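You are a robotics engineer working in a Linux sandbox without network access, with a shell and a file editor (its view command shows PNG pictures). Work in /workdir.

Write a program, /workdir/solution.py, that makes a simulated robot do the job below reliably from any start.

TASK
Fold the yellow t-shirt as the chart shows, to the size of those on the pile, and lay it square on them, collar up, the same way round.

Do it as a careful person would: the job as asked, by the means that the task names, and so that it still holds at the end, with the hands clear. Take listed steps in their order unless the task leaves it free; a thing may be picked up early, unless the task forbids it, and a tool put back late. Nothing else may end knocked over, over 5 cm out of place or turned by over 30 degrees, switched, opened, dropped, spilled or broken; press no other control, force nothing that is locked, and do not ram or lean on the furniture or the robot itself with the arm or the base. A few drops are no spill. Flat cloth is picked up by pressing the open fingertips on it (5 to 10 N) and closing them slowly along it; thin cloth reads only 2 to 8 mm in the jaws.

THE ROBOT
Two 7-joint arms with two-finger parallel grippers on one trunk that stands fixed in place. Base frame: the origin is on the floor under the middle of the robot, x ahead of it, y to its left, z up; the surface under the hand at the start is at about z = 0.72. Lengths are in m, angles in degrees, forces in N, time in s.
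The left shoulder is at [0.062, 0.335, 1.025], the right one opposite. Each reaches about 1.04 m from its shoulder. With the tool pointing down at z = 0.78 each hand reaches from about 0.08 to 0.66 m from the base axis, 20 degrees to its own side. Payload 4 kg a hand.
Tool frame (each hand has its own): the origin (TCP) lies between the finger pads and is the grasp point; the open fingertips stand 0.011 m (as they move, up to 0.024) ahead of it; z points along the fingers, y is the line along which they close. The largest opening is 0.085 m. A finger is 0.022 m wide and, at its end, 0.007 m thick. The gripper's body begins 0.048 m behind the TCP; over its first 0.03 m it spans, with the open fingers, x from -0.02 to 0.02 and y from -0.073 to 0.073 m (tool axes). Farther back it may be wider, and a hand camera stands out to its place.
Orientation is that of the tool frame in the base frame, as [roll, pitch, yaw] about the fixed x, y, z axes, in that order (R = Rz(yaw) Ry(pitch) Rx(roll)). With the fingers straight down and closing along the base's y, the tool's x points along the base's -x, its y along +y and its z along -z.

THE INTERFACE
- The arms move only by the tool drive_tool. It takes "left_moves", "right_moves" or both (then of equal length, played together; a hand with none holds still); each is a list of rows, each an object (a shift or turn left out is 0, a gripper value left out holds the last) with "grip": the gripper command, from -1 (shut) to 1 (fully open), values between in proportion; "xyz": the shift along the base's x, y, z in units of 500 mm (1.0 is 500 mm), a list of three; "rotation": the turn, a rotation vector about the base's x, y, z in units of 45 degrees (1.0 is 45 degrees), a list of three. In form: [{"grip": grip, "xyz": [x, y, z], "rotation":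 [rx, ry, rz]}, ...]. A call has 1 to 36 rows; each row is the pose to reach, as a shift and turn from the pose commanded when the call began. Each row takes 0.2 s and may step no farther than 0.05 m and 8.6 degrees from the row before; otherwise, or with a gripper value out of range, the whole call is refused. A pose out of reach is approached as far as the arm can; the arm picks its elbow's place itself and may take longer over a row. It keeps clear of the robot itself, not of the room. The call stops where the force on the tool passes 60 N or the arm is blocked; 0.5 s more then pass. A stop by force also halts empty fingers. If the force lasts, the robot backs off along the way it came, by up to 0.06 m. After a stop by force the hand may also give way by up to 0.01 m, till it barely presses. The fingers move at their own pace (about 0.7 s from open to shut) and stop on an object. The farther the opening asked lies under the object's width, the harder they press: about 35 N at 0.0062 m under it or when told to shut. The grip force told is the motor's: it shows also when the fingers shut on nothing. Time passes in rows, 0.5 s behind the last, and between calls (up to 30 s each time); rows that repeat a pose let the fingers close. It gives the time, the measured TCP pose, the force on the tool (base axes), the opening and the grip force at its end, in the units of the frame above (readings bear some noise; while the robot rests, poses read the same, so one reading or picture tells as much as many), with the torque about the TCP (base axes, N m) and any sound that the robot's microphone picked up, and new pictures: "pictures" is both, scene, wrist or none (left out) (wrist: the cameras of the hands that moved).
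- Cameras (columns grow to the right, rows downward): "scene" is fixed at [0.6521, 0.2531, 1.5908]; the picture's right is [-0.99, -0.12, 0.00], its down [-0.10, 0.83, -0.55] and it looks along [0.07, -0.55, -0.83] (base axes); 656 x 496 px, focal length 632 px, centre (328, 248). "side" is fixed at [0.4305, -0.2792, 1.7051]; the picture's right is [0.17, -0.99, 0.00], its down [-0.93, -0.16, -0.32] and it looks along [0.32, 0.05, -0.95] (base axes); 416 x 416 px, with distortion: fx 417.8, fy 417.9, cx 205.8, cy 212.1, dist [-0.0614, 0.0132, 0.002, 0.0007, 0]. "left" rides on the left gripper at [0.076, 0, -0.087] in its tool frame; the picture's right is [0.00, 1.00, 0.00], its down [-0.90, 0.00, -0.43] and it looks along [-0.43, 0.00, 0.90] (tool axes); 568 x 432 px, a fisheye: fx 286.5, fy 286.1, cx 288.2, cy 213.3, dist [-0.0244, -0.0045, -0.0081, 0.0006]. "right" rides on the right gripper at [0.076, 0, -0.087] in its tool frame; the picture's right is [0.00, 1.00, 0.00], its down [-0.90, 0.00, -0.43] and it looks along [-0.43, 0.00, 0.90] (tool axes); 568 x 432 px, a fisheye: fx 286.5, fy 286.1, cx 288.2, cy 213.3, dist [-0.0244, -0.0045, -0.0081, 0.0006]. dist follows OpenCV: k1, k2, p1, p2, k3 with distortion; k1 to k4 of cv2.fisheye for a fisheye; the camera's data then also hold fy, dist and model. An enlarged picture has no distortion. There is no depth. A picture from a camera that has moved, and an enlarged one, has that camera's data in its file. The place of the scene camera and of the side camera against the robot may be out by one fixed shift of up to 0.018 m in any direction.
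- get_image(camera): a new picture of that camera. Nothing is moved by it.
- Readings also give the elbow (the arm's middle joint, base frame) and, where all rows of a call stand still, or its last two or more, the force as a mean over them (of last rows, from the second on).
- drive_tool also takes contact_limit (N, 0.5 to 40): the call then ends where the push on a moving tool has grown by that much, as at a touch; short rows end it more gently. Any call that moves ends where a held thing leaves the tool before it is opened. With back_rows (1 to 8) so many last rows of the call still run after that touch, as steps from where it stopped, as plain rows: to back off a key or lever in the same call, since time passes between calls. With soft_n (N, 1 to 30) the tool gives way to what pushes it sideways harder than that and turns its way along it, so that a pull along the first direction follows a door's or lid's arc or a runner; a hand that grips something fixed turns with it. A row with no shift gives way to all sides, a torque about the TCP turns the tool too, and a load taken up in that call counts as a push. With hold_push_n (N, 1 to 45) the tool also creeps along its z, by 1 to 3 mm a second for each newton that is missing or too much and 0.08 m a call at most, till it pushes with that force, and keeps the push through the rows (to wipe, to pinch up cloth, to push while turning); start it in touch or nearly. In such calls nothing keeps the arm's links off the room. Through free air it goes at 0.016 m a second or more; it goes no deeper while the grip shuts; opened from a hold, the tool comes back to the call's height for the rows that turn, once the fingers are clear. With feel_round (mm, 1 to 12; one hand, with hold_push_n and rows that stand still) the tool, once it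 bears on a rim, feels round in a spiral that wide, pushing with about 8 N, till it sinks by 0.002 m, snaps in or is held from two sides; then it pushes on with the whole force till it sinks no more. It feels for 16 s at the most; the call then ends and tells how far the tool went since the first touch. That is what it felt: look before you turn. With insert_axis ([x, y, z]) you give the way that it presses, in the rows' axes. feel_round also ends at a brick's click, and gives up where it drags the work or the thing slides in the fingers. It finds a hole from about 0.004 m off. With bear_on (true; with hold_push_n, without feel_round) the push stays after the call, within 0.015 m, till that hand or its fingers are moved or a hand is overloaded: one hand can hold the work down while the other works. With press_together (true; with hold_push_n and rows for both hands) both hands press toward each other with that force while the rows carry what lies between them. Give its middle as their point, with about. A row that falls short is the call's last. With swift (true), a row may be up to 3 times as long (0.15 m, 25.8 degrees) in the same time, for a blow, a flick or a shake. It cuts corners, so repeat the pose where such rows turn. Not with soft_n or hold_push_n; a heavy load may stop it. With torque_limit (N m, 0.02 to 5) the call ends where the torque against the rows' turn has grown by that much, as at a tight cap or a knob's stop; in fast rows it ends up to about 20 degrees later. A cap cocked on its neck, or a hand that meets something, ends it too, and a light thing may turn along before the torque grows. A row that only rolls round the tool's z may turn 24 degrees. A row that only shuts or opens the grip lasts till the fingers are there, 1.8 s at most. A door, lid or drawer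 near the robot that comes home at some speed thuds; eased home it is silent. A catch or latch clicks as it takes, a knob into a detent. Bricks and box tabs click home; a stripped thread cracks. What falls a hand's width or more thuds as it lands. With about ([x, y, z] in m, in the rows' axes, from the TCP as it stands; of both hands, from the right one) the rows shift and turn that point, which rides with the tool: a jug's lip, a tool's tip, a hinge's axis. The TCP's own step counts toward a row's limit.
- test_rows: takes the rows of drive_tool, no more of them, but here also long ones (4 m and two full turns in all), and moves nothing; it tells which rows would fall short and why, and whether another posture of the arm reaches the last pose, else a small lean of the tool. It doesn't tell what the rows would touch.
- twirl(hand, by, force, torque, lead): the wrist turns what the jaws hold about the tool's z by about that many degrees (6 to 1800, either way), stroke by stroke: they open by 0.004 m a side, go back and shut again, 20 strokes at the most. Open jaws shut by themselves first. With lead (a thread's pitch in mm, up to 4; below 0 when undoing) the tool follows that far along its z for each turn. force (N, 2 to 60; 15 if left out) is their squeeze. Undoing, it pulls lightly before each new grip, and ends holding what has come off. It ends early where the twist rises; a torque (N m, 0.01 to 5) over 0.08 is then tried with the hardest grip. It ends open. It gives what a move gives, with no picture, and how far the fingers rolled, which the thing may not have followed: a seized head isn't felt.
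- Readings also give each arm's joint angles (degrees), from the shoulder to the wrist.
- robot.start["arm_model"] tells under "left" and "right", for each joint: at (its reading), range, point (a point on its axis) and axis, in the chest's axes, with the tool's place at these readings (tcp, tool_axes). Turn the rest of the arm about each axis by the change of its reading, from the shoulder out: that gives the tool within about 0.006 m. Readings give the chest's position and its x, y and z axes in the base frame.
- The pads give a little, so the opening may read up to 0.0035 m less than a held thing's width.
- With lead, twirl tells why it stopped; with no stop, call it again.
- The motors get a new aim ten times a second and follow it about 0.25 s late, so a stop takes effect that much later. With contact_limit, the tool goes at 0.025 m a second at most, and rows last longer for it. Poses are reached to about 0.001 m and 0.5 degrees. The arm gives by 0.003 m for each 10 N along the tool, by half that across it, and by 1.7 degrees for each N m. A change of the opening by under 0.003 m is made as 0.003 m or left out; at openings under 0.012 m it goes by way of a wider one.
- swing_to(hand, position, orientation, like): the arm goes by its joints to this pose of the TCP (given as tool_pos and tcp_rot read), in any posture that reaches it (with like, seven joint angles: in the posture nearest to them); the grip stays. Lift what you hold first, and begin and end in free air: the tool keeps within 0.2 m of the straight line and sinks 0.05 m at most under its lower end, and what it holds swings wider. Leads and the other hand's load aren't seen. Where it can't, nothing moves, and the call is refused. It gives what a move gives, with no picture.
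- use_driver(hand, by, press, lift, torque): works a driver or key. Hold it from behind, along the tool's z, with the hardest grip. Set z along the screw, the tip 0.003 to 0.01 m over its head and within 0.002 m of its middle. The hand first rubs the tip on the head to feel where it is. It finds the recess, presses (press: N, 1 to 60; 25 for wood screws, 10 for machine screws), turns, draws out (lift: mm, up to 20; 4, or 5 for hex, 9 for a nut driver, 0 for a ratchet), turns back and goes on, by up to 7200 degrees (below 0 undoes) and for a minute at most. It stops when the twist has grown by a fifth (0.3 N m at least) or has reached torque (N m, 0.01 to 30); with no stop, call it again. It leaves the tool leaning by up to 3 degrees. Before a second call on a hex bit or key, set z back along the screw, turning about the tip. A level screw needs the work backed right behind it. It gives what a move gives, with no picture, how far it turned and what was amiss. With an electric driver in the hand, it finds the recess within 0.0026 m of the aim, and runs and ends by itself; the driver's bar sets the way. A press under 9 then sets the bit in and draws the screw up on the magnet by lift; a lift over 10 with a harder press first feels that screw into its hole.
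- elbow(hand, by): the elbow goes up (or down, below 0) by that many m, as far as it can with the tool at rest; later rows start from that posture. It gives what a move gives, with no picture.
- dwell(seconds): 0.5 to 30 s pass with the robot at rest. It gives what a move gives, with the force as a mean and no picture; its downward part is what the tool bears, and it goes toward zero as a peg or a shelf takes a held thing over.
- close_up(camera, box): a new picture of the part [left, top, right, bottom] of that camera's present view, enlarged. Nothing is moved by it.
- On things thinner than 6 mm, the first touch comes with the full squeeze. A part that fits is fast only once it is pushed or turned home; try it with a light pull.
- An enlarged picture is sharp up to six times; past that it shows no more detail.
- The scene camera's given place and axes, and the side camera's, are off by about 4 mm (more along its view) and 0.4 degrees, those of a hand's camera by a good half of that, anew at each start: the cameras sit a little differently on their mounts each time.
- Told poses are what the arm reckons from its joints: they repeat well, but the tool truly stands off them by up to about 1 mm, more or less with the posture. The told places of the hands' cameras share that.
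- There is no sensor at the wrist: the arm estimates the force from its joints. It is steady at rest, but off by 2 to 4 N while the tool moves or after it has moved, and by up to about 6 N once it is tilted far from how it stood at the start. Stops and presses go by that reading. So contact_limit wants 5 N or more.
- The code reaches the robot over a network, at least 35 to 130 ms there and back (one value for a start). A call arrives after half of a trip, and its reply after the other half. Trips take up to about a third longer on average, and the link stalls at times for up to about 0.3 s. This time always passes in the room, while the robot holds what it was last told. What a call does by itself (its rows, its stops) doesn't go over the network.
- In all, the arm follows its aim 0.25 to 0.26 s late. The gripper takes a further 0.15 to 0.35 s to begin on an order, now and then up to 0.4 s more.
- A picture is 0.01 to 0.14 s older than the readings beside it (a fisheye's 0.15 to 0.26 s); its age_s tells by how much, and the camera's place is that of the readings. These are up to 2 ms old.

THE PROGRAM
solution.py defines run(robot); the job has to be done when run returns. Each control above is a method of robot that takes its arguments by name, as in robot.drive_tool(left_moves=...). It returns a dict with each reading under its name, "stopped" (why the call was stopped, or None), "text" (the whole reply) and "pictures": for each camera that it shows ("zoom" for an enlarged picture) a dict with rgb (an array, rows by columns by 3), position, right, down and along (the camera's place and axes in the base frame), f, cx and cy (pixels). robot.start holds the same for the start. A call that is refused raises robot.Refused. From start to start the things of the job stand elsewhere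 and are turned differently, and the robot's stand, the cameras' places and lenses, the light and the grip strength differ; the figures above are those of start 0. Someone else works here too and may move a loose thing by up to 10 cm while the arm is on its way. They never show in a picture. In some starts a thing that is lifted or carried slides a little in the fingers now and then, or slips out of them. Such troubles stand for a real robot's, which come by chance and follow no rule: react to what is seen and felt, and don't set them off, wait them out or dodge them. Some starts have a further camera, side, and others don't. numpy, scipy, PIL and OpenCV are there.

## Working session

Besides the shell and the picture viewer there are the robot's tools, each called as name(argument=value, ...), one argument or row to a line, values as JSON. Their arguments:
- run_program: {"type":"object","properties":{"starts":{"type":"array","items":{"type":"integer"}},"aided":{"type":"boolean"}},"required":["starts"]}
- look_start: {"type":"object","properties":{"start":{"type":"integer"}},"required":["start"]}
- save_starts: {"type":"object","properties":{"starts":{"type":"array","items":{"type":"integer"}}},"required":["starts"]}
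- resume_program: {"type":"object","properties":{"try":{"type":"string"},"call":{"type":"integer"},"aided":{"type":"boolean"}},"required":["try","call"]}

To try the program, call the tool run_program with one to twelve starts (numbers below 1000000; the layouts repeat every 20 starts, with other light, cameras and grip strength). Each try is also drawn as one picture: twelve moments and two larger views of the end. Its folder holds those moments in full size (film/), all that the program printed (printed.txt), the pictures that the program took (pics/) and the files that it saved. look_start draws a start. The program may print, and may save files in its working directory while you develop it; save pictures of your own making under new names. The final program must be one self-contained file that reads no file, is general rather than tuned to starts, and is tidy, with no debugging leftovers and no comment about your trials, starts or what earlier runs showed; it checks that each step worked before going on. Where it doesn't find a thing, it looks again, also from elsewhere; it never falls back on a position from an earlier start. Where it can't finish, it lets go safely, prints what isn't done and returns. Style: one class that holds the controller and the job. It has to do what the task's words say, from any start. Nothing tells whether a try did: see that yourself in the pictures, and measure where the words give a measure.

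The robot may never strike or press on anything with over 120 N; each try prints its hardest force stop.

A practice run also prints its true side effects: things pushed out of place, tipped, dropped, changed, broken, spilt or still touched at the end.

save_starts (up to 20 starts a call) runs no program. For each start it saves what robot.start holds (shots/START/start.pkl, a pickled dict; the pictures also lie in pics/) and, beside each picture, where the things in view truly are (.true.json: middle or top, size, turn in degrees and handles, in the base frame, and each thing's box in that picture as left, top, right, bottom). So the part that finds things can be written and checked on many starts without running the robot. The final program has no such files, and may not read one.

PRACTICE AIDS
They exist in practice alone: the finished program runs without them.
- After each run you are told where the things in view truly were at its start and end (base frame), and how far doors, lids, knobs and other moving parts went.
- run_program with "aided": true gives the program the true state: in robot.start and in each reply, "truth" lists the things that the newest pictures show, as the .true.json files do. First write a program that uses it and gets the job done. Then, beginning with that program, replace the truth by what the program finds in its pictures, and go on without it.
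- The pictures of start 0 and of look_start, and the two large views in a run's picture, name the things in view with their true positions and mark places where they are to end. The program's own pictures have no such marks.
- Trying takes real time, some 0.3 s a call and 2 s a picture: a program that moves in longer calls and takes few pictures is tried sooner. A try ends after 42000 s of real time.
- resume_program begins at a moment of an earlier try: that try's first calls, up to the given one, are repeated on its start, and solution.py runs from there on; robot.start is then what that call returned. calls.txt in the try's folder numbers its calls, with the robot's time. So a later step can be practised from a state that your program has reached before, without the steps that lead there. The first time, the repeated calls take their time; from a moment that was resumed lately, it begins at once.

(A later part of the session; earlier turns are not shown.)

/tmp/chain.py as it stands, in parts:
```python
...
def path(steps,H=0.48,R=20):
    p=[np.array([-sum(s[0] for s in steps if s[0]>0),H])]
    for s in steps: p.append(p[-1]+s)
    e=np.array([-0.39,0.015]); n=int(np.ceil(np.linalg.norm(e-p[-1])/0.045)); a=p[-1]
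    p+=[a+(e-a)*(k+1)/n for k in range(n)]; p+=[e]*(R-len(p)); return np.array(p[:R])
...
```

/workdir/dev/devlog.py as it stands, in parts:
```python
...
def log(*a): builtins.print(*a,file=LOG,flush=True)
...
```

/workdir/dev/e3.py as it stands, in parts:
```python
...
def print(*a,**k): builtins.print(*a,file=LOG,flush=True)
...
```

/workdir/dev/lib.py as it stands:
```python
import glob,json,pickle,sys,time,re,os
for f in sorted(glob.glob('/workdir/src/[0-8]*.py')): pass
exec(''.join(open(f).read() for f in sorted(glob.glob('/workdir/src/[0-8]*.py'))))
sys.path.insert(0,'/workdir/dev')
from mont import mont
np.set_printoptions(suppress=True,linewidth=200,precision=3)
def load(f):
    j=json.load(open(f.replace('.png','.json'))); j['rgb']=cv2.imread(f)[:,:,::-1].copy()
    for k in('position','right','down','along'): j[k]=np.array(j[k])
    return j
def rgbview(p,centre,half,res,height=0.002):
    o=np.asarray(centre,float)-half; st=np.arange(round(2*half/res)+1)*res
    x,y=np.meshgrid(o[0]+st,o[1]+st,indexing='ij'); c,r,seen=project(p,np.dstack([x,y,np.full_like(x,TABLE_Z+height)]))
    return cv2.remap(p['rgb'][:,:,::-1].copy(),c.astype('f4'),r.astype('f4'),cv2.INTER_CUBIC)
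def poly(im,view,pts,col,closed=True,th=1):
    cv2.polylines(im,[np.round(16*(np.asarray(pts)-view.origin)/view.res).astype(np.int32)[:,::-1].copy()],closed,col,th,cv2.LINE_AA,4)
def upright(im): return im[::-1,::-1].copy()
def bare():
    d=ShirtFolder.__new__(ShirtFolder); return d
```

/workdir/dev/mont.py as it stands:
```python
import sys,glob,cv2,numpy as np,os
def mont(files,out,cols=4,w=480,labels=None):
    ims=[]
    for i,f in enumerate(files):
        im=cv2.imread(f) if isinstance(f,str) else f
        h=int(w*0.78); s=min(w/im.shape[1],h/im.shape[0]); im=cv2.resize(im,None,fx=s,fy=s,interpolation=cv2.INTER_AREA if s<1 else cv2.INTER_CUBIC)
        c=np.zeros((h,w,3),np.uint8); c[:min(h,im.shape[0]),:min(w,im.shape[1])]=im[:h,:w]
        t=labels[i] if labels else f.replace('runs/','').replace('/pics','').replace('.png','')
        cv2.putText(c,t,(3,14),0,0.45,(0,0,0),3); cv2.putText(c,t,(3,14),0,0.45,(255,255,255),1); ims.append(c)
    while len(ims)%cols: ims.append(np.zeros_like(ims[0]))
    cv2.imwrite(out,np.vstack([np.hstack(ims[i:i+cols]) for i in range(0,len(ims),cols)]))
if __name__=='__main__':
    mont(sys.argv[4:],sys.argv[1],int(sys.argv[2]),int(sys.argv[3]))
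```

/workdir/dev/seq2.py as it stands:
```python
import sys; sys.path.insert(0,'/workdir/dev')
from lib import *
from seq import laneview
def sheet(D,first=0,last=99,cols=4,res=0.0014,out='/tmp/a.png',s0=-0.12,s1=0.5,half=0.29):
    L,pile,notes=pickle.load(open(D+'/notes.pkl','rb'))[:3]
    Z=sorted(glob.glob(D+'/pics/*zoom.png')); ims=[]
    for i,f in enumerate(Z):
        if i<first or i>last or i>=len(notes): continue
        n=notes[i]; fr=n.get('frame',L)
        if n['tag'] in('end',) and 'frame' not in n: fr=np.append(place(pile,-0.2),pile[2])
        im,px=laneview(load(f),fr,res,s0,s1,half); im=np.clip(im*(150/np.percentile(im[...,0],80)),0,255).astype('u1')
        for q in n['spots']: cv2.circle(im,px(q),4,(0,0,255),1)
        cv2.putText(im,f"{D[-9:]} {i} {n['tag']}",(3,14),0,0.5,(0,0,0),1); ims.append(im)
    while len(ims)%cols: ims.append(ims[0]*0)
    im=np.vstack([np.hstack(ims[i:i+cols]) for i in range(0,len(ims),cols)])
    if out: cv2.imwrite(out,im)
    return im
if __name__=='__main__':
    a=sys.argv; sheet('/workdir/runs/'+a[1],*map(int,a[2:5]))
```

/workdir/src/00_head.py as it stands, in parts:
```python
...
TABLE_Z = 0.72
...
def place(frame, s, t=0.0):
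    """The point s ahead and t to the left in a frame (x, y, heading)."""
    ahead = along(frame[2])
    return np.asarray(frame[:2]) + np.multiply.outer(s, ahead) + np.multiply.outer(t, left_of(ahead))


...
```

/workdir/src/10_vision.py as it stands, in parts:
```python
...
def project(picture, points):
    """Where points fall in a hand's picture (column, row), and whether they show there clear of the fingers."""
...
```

View /tmp/a.png

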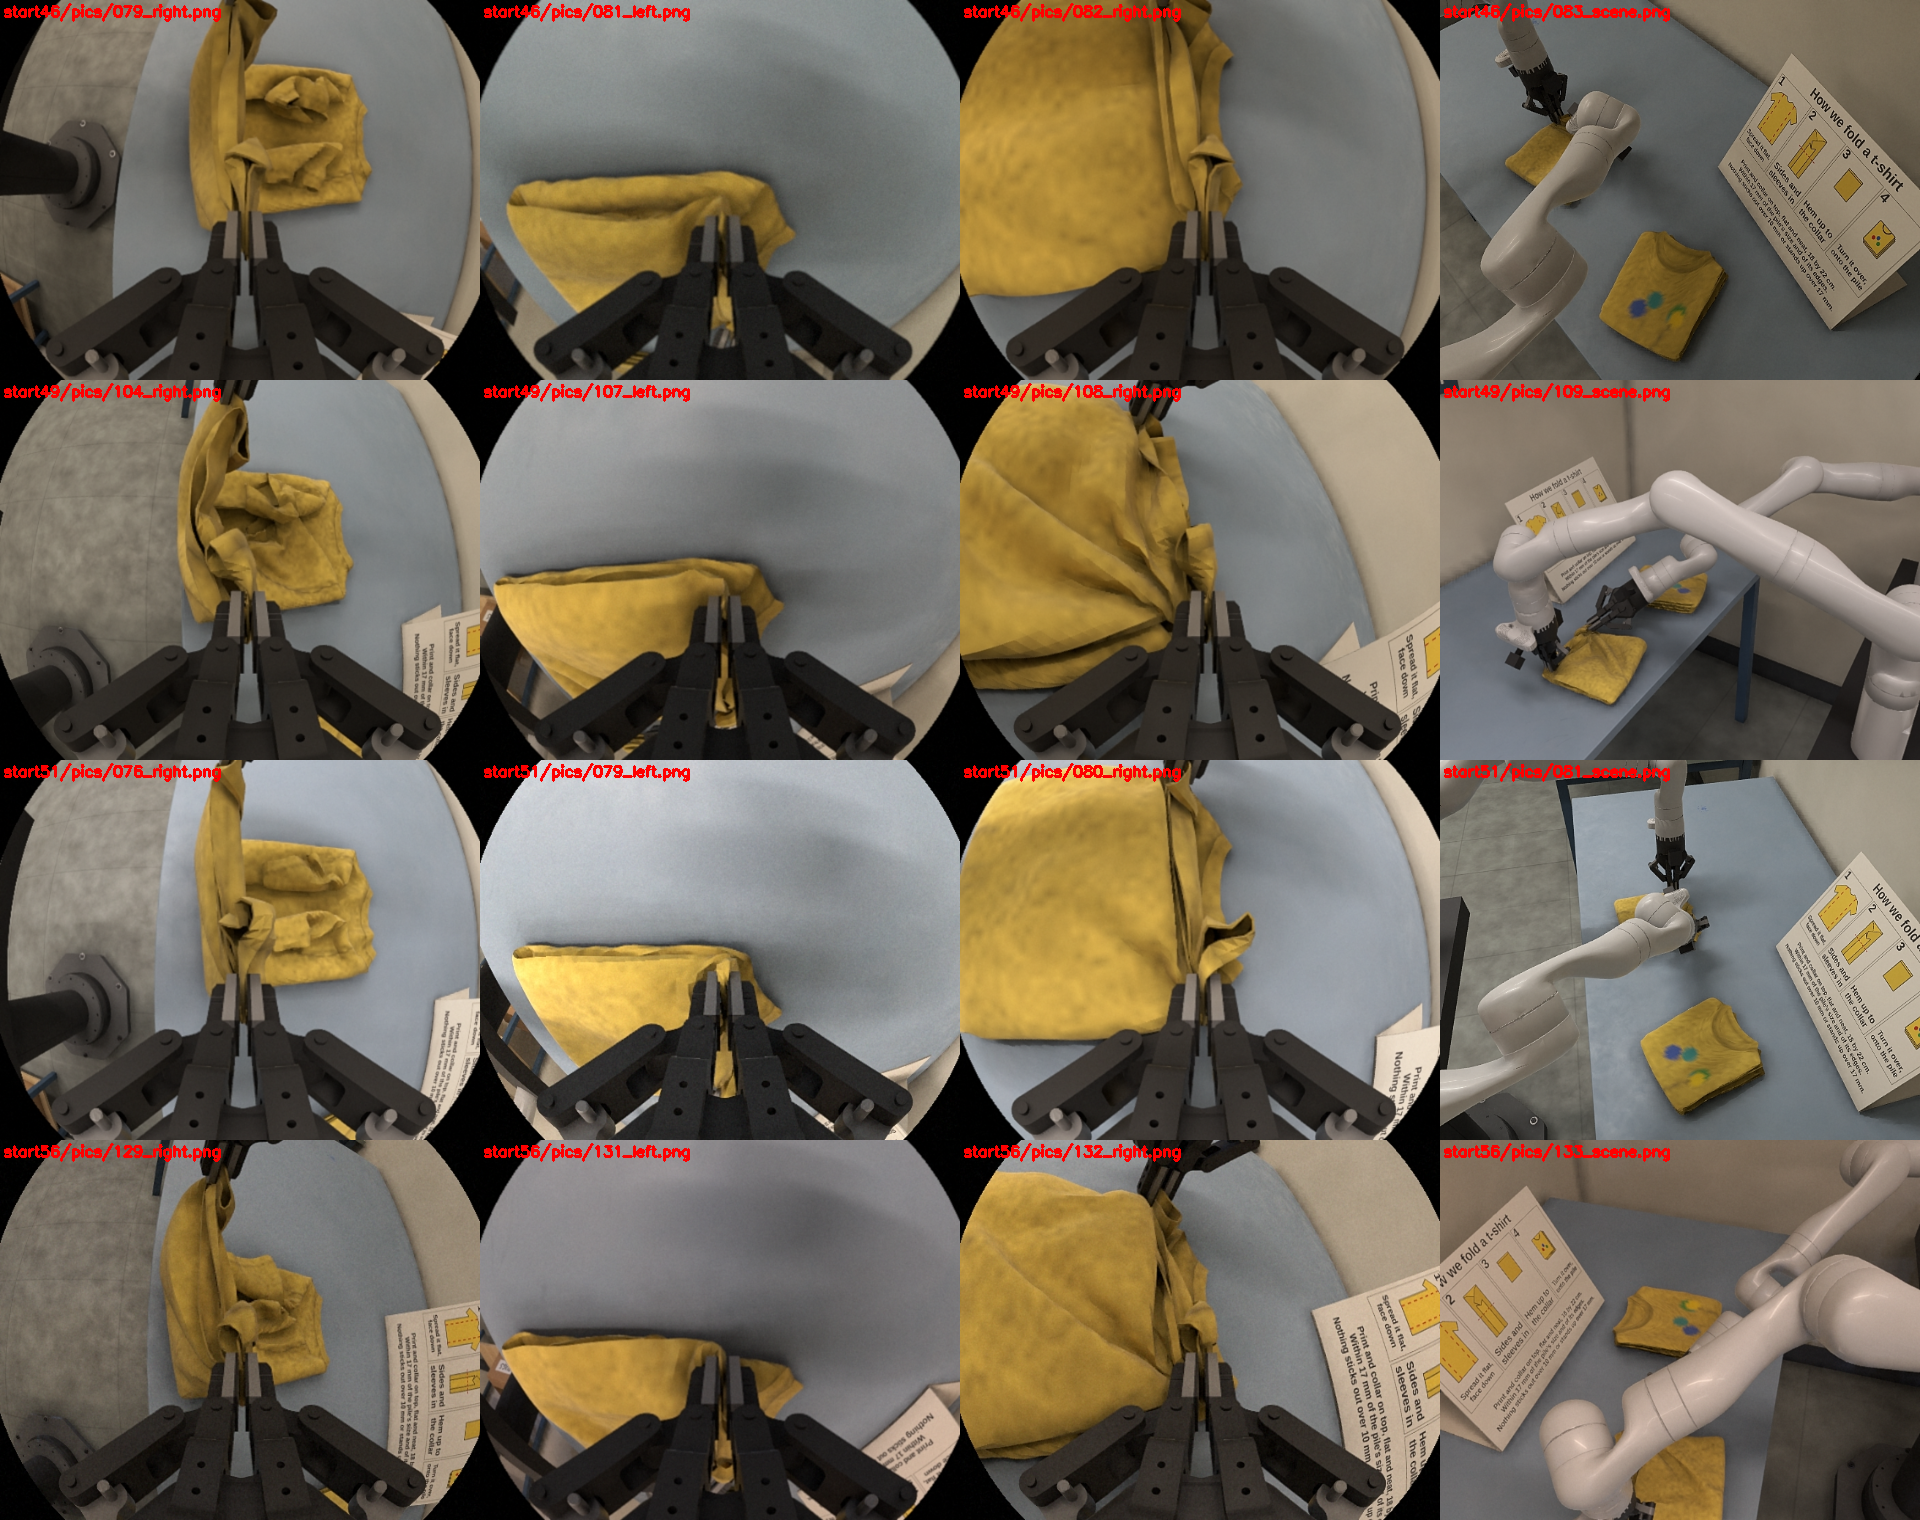

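```bash
cd /workdir; cat > dev/stereo.py <<'E'
import sys; sys.path.insert(0,'/workdir/dev')
from lib import *
def heights(pics,frame,half=0.17,res=0.002,hs=np.arange(-0.004,0.11,0.003),win=4):
    st=np.arange(-half,half+1e-6,res); s,t=np.meshgrid(st,st,indexing='ij'); xy=place(frame,s,t)
    G=[]
    for p in pics:
        g=np.log(cv2.GaussianBlur(p['rgb'].astype('f4').sum(2),(0,0),0.7)+10); G.append(g-cv2.GaussianBlur(g,(0,0),4))
    sc=[]
    bl=lambda a:cv2.GaussianBlur(a,(0,0),win)
    for h in hs:
        P=np.dstack([xy,np.full_like(s,TABLE_Z+h)]); W=[]
        for p,g in zip(pics,G):
            c,r,_=project(p,P); w=cv2.remap(g,c.astype('f4'),r.astype('f4'),cv2.INTER_LINEAR); W.append(w/np.sqrt(cv2.GaussianBlur(w*w,(0,0),2)+1e-5))
        sc.append(np.mean([bl(W[i]*W[j]) for i in range(len(W)) for j in range(i)],0))
    sc=np.array(sc); return hs[sc.argmax(0)],sc.max(0),xy
if __name__=='__main__':
    rows=[]
    for n in sys.argv[2:]:
        D=f'/workdir/runs/{sys.argv[1]}_start{n}'; L,pile,_=pickle.load(open(D+'/notes.pkl','rb'))
        P=sorted(glob.glob(D+'/pics/*.png')); i=[i for i,f in enumerate(P) if 'scene' in f][-1]
        pics=[load(f) for f in P[i-2:i]]+[load(P[i-4])]
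        t0=time.time(); H,C,xy=heights(pics[:2],pile); H3,C3,_=heights(pics,pile); print(n,time.time()-t0,[l.split('own')[0] for l in open(D+'/log.txt') if 'TRUTH end' in l][0])
        ims=[]
        for h,c in((H,C),(H3,C3)):
            p=pics[2]; cc,r,_=project(p,np.dstack([xy,TABLE_Z+h])); im=cv2.remap(p['rgb'][...,::-1].copy(),cc.astype('f4'),r.astype('f4'),cv2.INTER_LINEAR)
            yel=im[...,0]<0.55*im[...,2]; good=yel&(c>0.3); print('  top',np.percentile(h[good],[50,95,99,100])+TABLE_Z,good.sum()/yel.sum())
            col=cv2.applyColorMap(np.clip(h/0.11*255,0,255).astype('u1'),cv2.COLORMAP_JET); col[c<0.3]=0
            ims+=[im,col]
        rows.append(np.vstack([cv2.resize(upright(i),(320,320),interpolation=cv2.INTER_NEAREST) for i in (ims[2],ims[1],ims[3])]))
    cv2.imwrite('/tmp/a.png',np.hstack(rows))
E
python3 dev/stereo.py 015 33 40 46 49 51 56
```

```text
33 0.22343873977661133 TRUTH end open 0.4 top 0.8 
  top [0.77  0.791 0.794 0.827] 0.9208683473389355
  top [0.77  0.791 0.794 0.797] 0.9585499608290008
40 0.21148109436035156 TRUTH end open 0.32 top 0.806 
  top [0.791 0.806 0.821 0.827] 0.8918659521714788
  top [0.791 0.803 0.806 0.809] 0.9409268657958233
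46 0.21410059928894043 TRUTH end open 0.33 top 0.81 
  top [0.788 0.809 0.815 0.827] 0.9086711535451557
  top [0.791 0.809 0.812 0.815] 0.9360681498635348
49 0.2134852409362793 TRUTH end open 0.32 top 0.813 
  top [0.782 0.803 0.809 0.815] 0.9326985677083334
  top [0.782 0.803 0.806 0.809] 0.9611722824737147
51 0.20870661735534668 TRUTH end open 0.35 top 0.834 
  top [0.785 0.818 0.827 0.827] 0.858167270531401
  top [0.788 0.818 0.827 0.827] 0.9033239887865439
56 0.2311112880706787 TRUTH end open 0.41 top 0.816 
  top [0.779 0.809 0.818 0.818] 0.8390497401633259
  top [0.779 0.803 0.815 0.818] 0.8896717133862989
```

View /tmp/a.png

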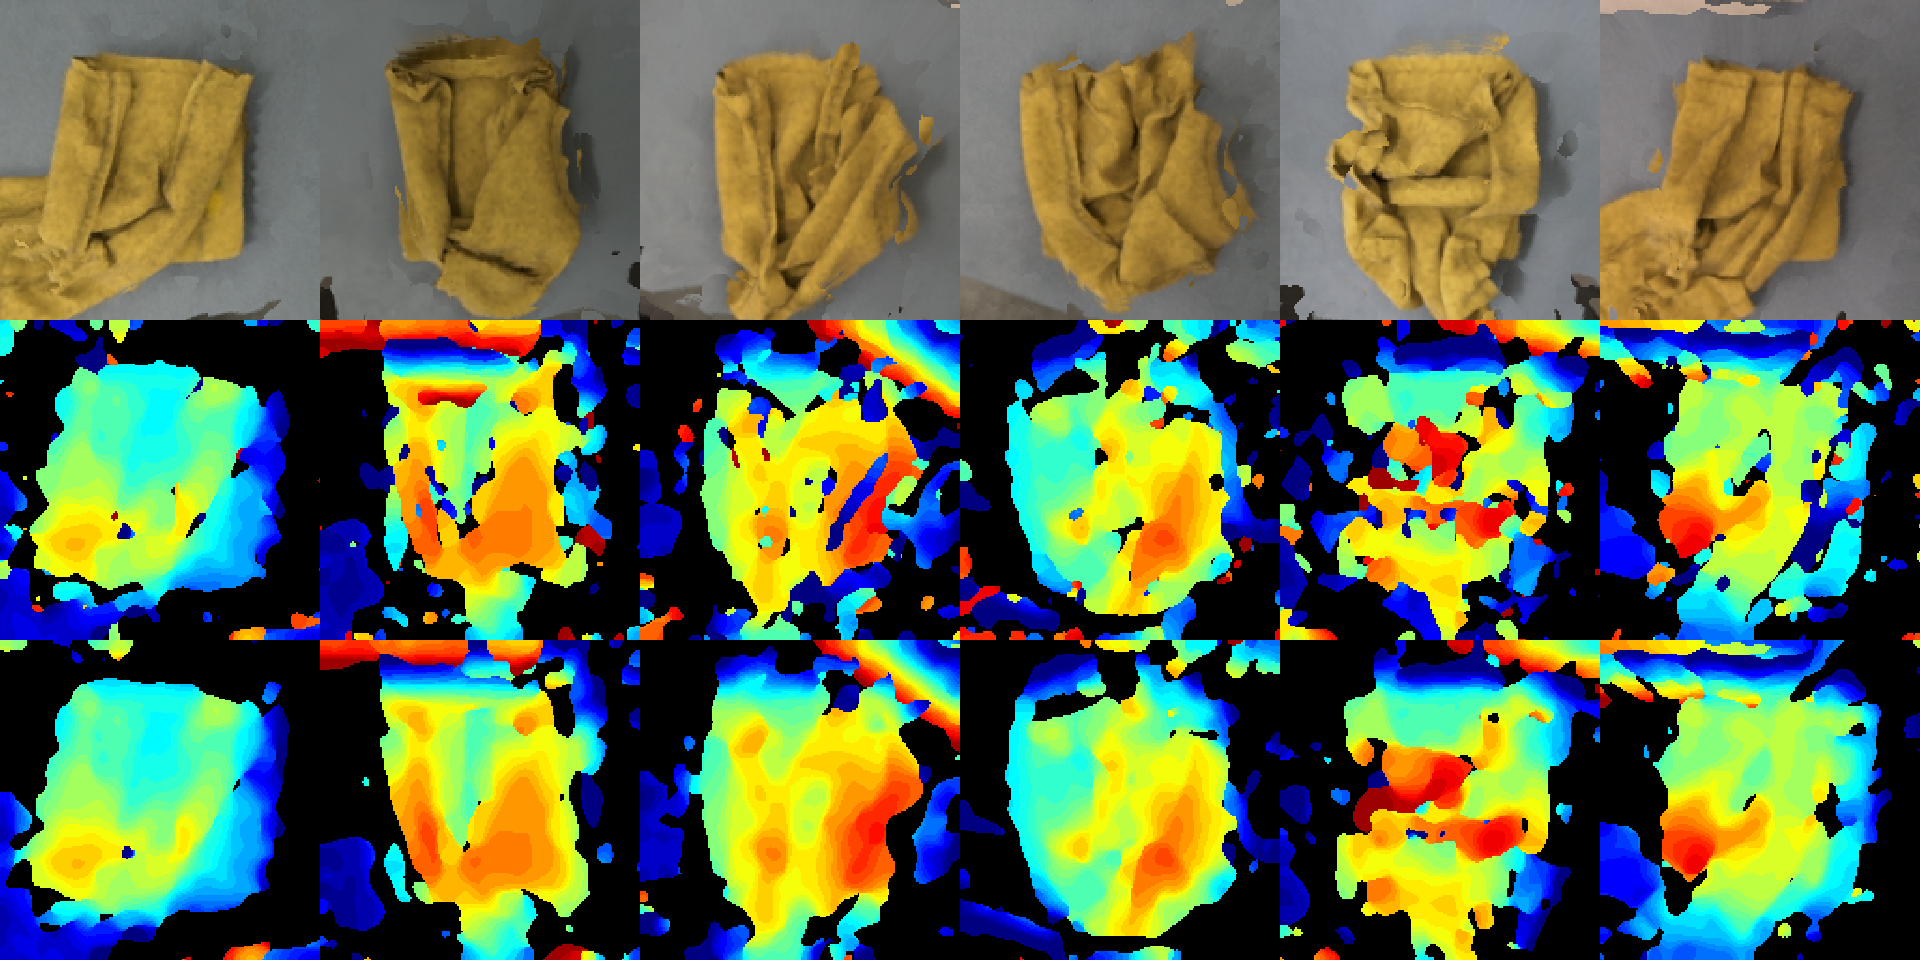

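```bash
cd /workdir; grep -E '^( pinch|GRIPS|SETB|PILE|TRUTH side|HOLD)' runs/015_start43/log.txt | sed 's/ J([^)]*)//g' | cut -c1-170 | sed -n '1p;12,48p'; python3 - <<'E'
import sys; sys.path.insert(0,'dev')
from seq2 import *
a=sheet('/workdir/runs/015_start43',0,13,7,0.0022,None)
b=sheet('/workdir/runs/015_start57',0,20,7,0.0022,None)
cv2.imwrite('/tmp/a.png',np.vstack([a,b]))
E
```

```text
PILE (.518,-.565,-40.032) EDGE (.509,-.296,-44.675) LANE (.640,-.335,12.000) (-.013,.005,-.016,-.014,.057) SHIRT (.724,-.341)
 pinch 10r 53s t=122 R(.640,-.467,.723) F(0,-0,3) w2.3
TRUTH side open 0.84 top 0.747 own ['(-.053,-.054)', '(-.017,.130)', '(.270,.169)', '(.252,-.166)'] neck (.371,.018)
GRIPS r f15 s(44,12)
 pinch 10r 51s t=135 R(.952,-.438,.731) F(2,0,5) w2.3
TRUTH side open 0.71 top 0.754 own ['(-.049,-.055)', '(-.017,.130)', '(.270,.169)', '(.256,-.009)'] neck (.371,.018)
GRIPS r f13 s(35,8) l f13 s(64,15)
 pinch 10r 77s t=152 R(.912,-.087,.729) F(1,2,3) w3.6 L(.611,-.200,.730) F(-6,3,2) w0.0
SETBACK the fingers have missed the cloth
TRUTH side open 0.71 top 0.754 own ['(-.051,-.046)', '(-.013,.134)', '(.268,.165)', '(.256,-.008)'] neck (.370,.020)
GRIPS r f13 s(35,8) l f13 s(62,15)
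 pinch 10r 82s t=166 R(.909,-.101,.729) F(0,4,4) w3.6 L(.615,-.207,.732) F(-3,1,4) w0.0
SETBACK the fingers have missed the cloth
TRUTH side open 0.71 top 0.754 own ['(-.052,-.041)', '(-.010,.136)', '(.266,.161)', '(.256,-.008)'] neck (.371,.019)
GRIPS r f13 s(31,7) l f13 s(62,15)
 pinch 10r 69s t=181 R(.901,-.116,.728) F(2,1,3) w4.3 L(.618,-.215,.732) F(-3,2,3) w0.0
SETBACK the fingers have missed the cloth
TRUTH side open 0.71 top 0.754 own ['(-.053,-.037)', '(-.007,.139)', '(.265,.157)', '(.256,-.008)'] neck (.372,.019)
GRIPS r f13 s(25,6) l f13 s(60,14)
 pinch 10r 67s t=196 R(.864,-.120,.728) F(1,2,4) w4.3 L(.620,-.221,.731) F(-3,1,5) w2.0
TRUTH side open 0.55 top 0.762 own ['(-.052,-.034)', '(-.011,.160)', '(.275,.073)', '(.255,-.010)'] neck (.372,.018)
GRIPS r f13 s(19,5)
 pinch 10r 52s t=214 R(.611,-.210,.726) F(-1,2,6) w1.3
TRUTH side open 0.54 top 0.758 own ['(-.052,-.034)', '(-.012,.125)', '(.274,.072)', '(.255,-.010)'] neck (.372,.018)
GRIPS r f13 s(19,5)
 pinch 10r 72s t=228 R(.622,-.222,.726) F(2,2,5) w4.3
TRUTH side open 0.51 top 0.758 own ['(-.050,-.038)', '(-.019,.085)', '(.272,.072)', '(.255,-.010)'] neck (.371,.020)
SETBACK a side would not stay folded
PILE (.518,-.565,-40.214) EDGE (.506,-.300,-44.717) LANE (.640,-.335,12.000) (-.013,.005,-.016,-.015,.057) SHIRT (.796,-.292)
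HOLD slide lay 0 misses 0 match 0.41 area 0.074
HOLD slide lay 1 misses 0 match 0.41 area 0.076
HOLD slide lay 2 misses 0 match 0.42 area 0.075
HOLD slide lay 3 misses 0 match 0.41 area 0.076
HOLD slide lay 4 misses 0 match 0.41 area 0.076
HOLD slide lay 5 misses 0 match 0.42 area 0.076
HOLD slide lay 6 misses 0 match 0.41 area 0.076
HOLD slide lay 7 misses 0 match 0.41 area 0.076
HOLD slide lay 8 misses 0 match 0.41 area 0.076
```

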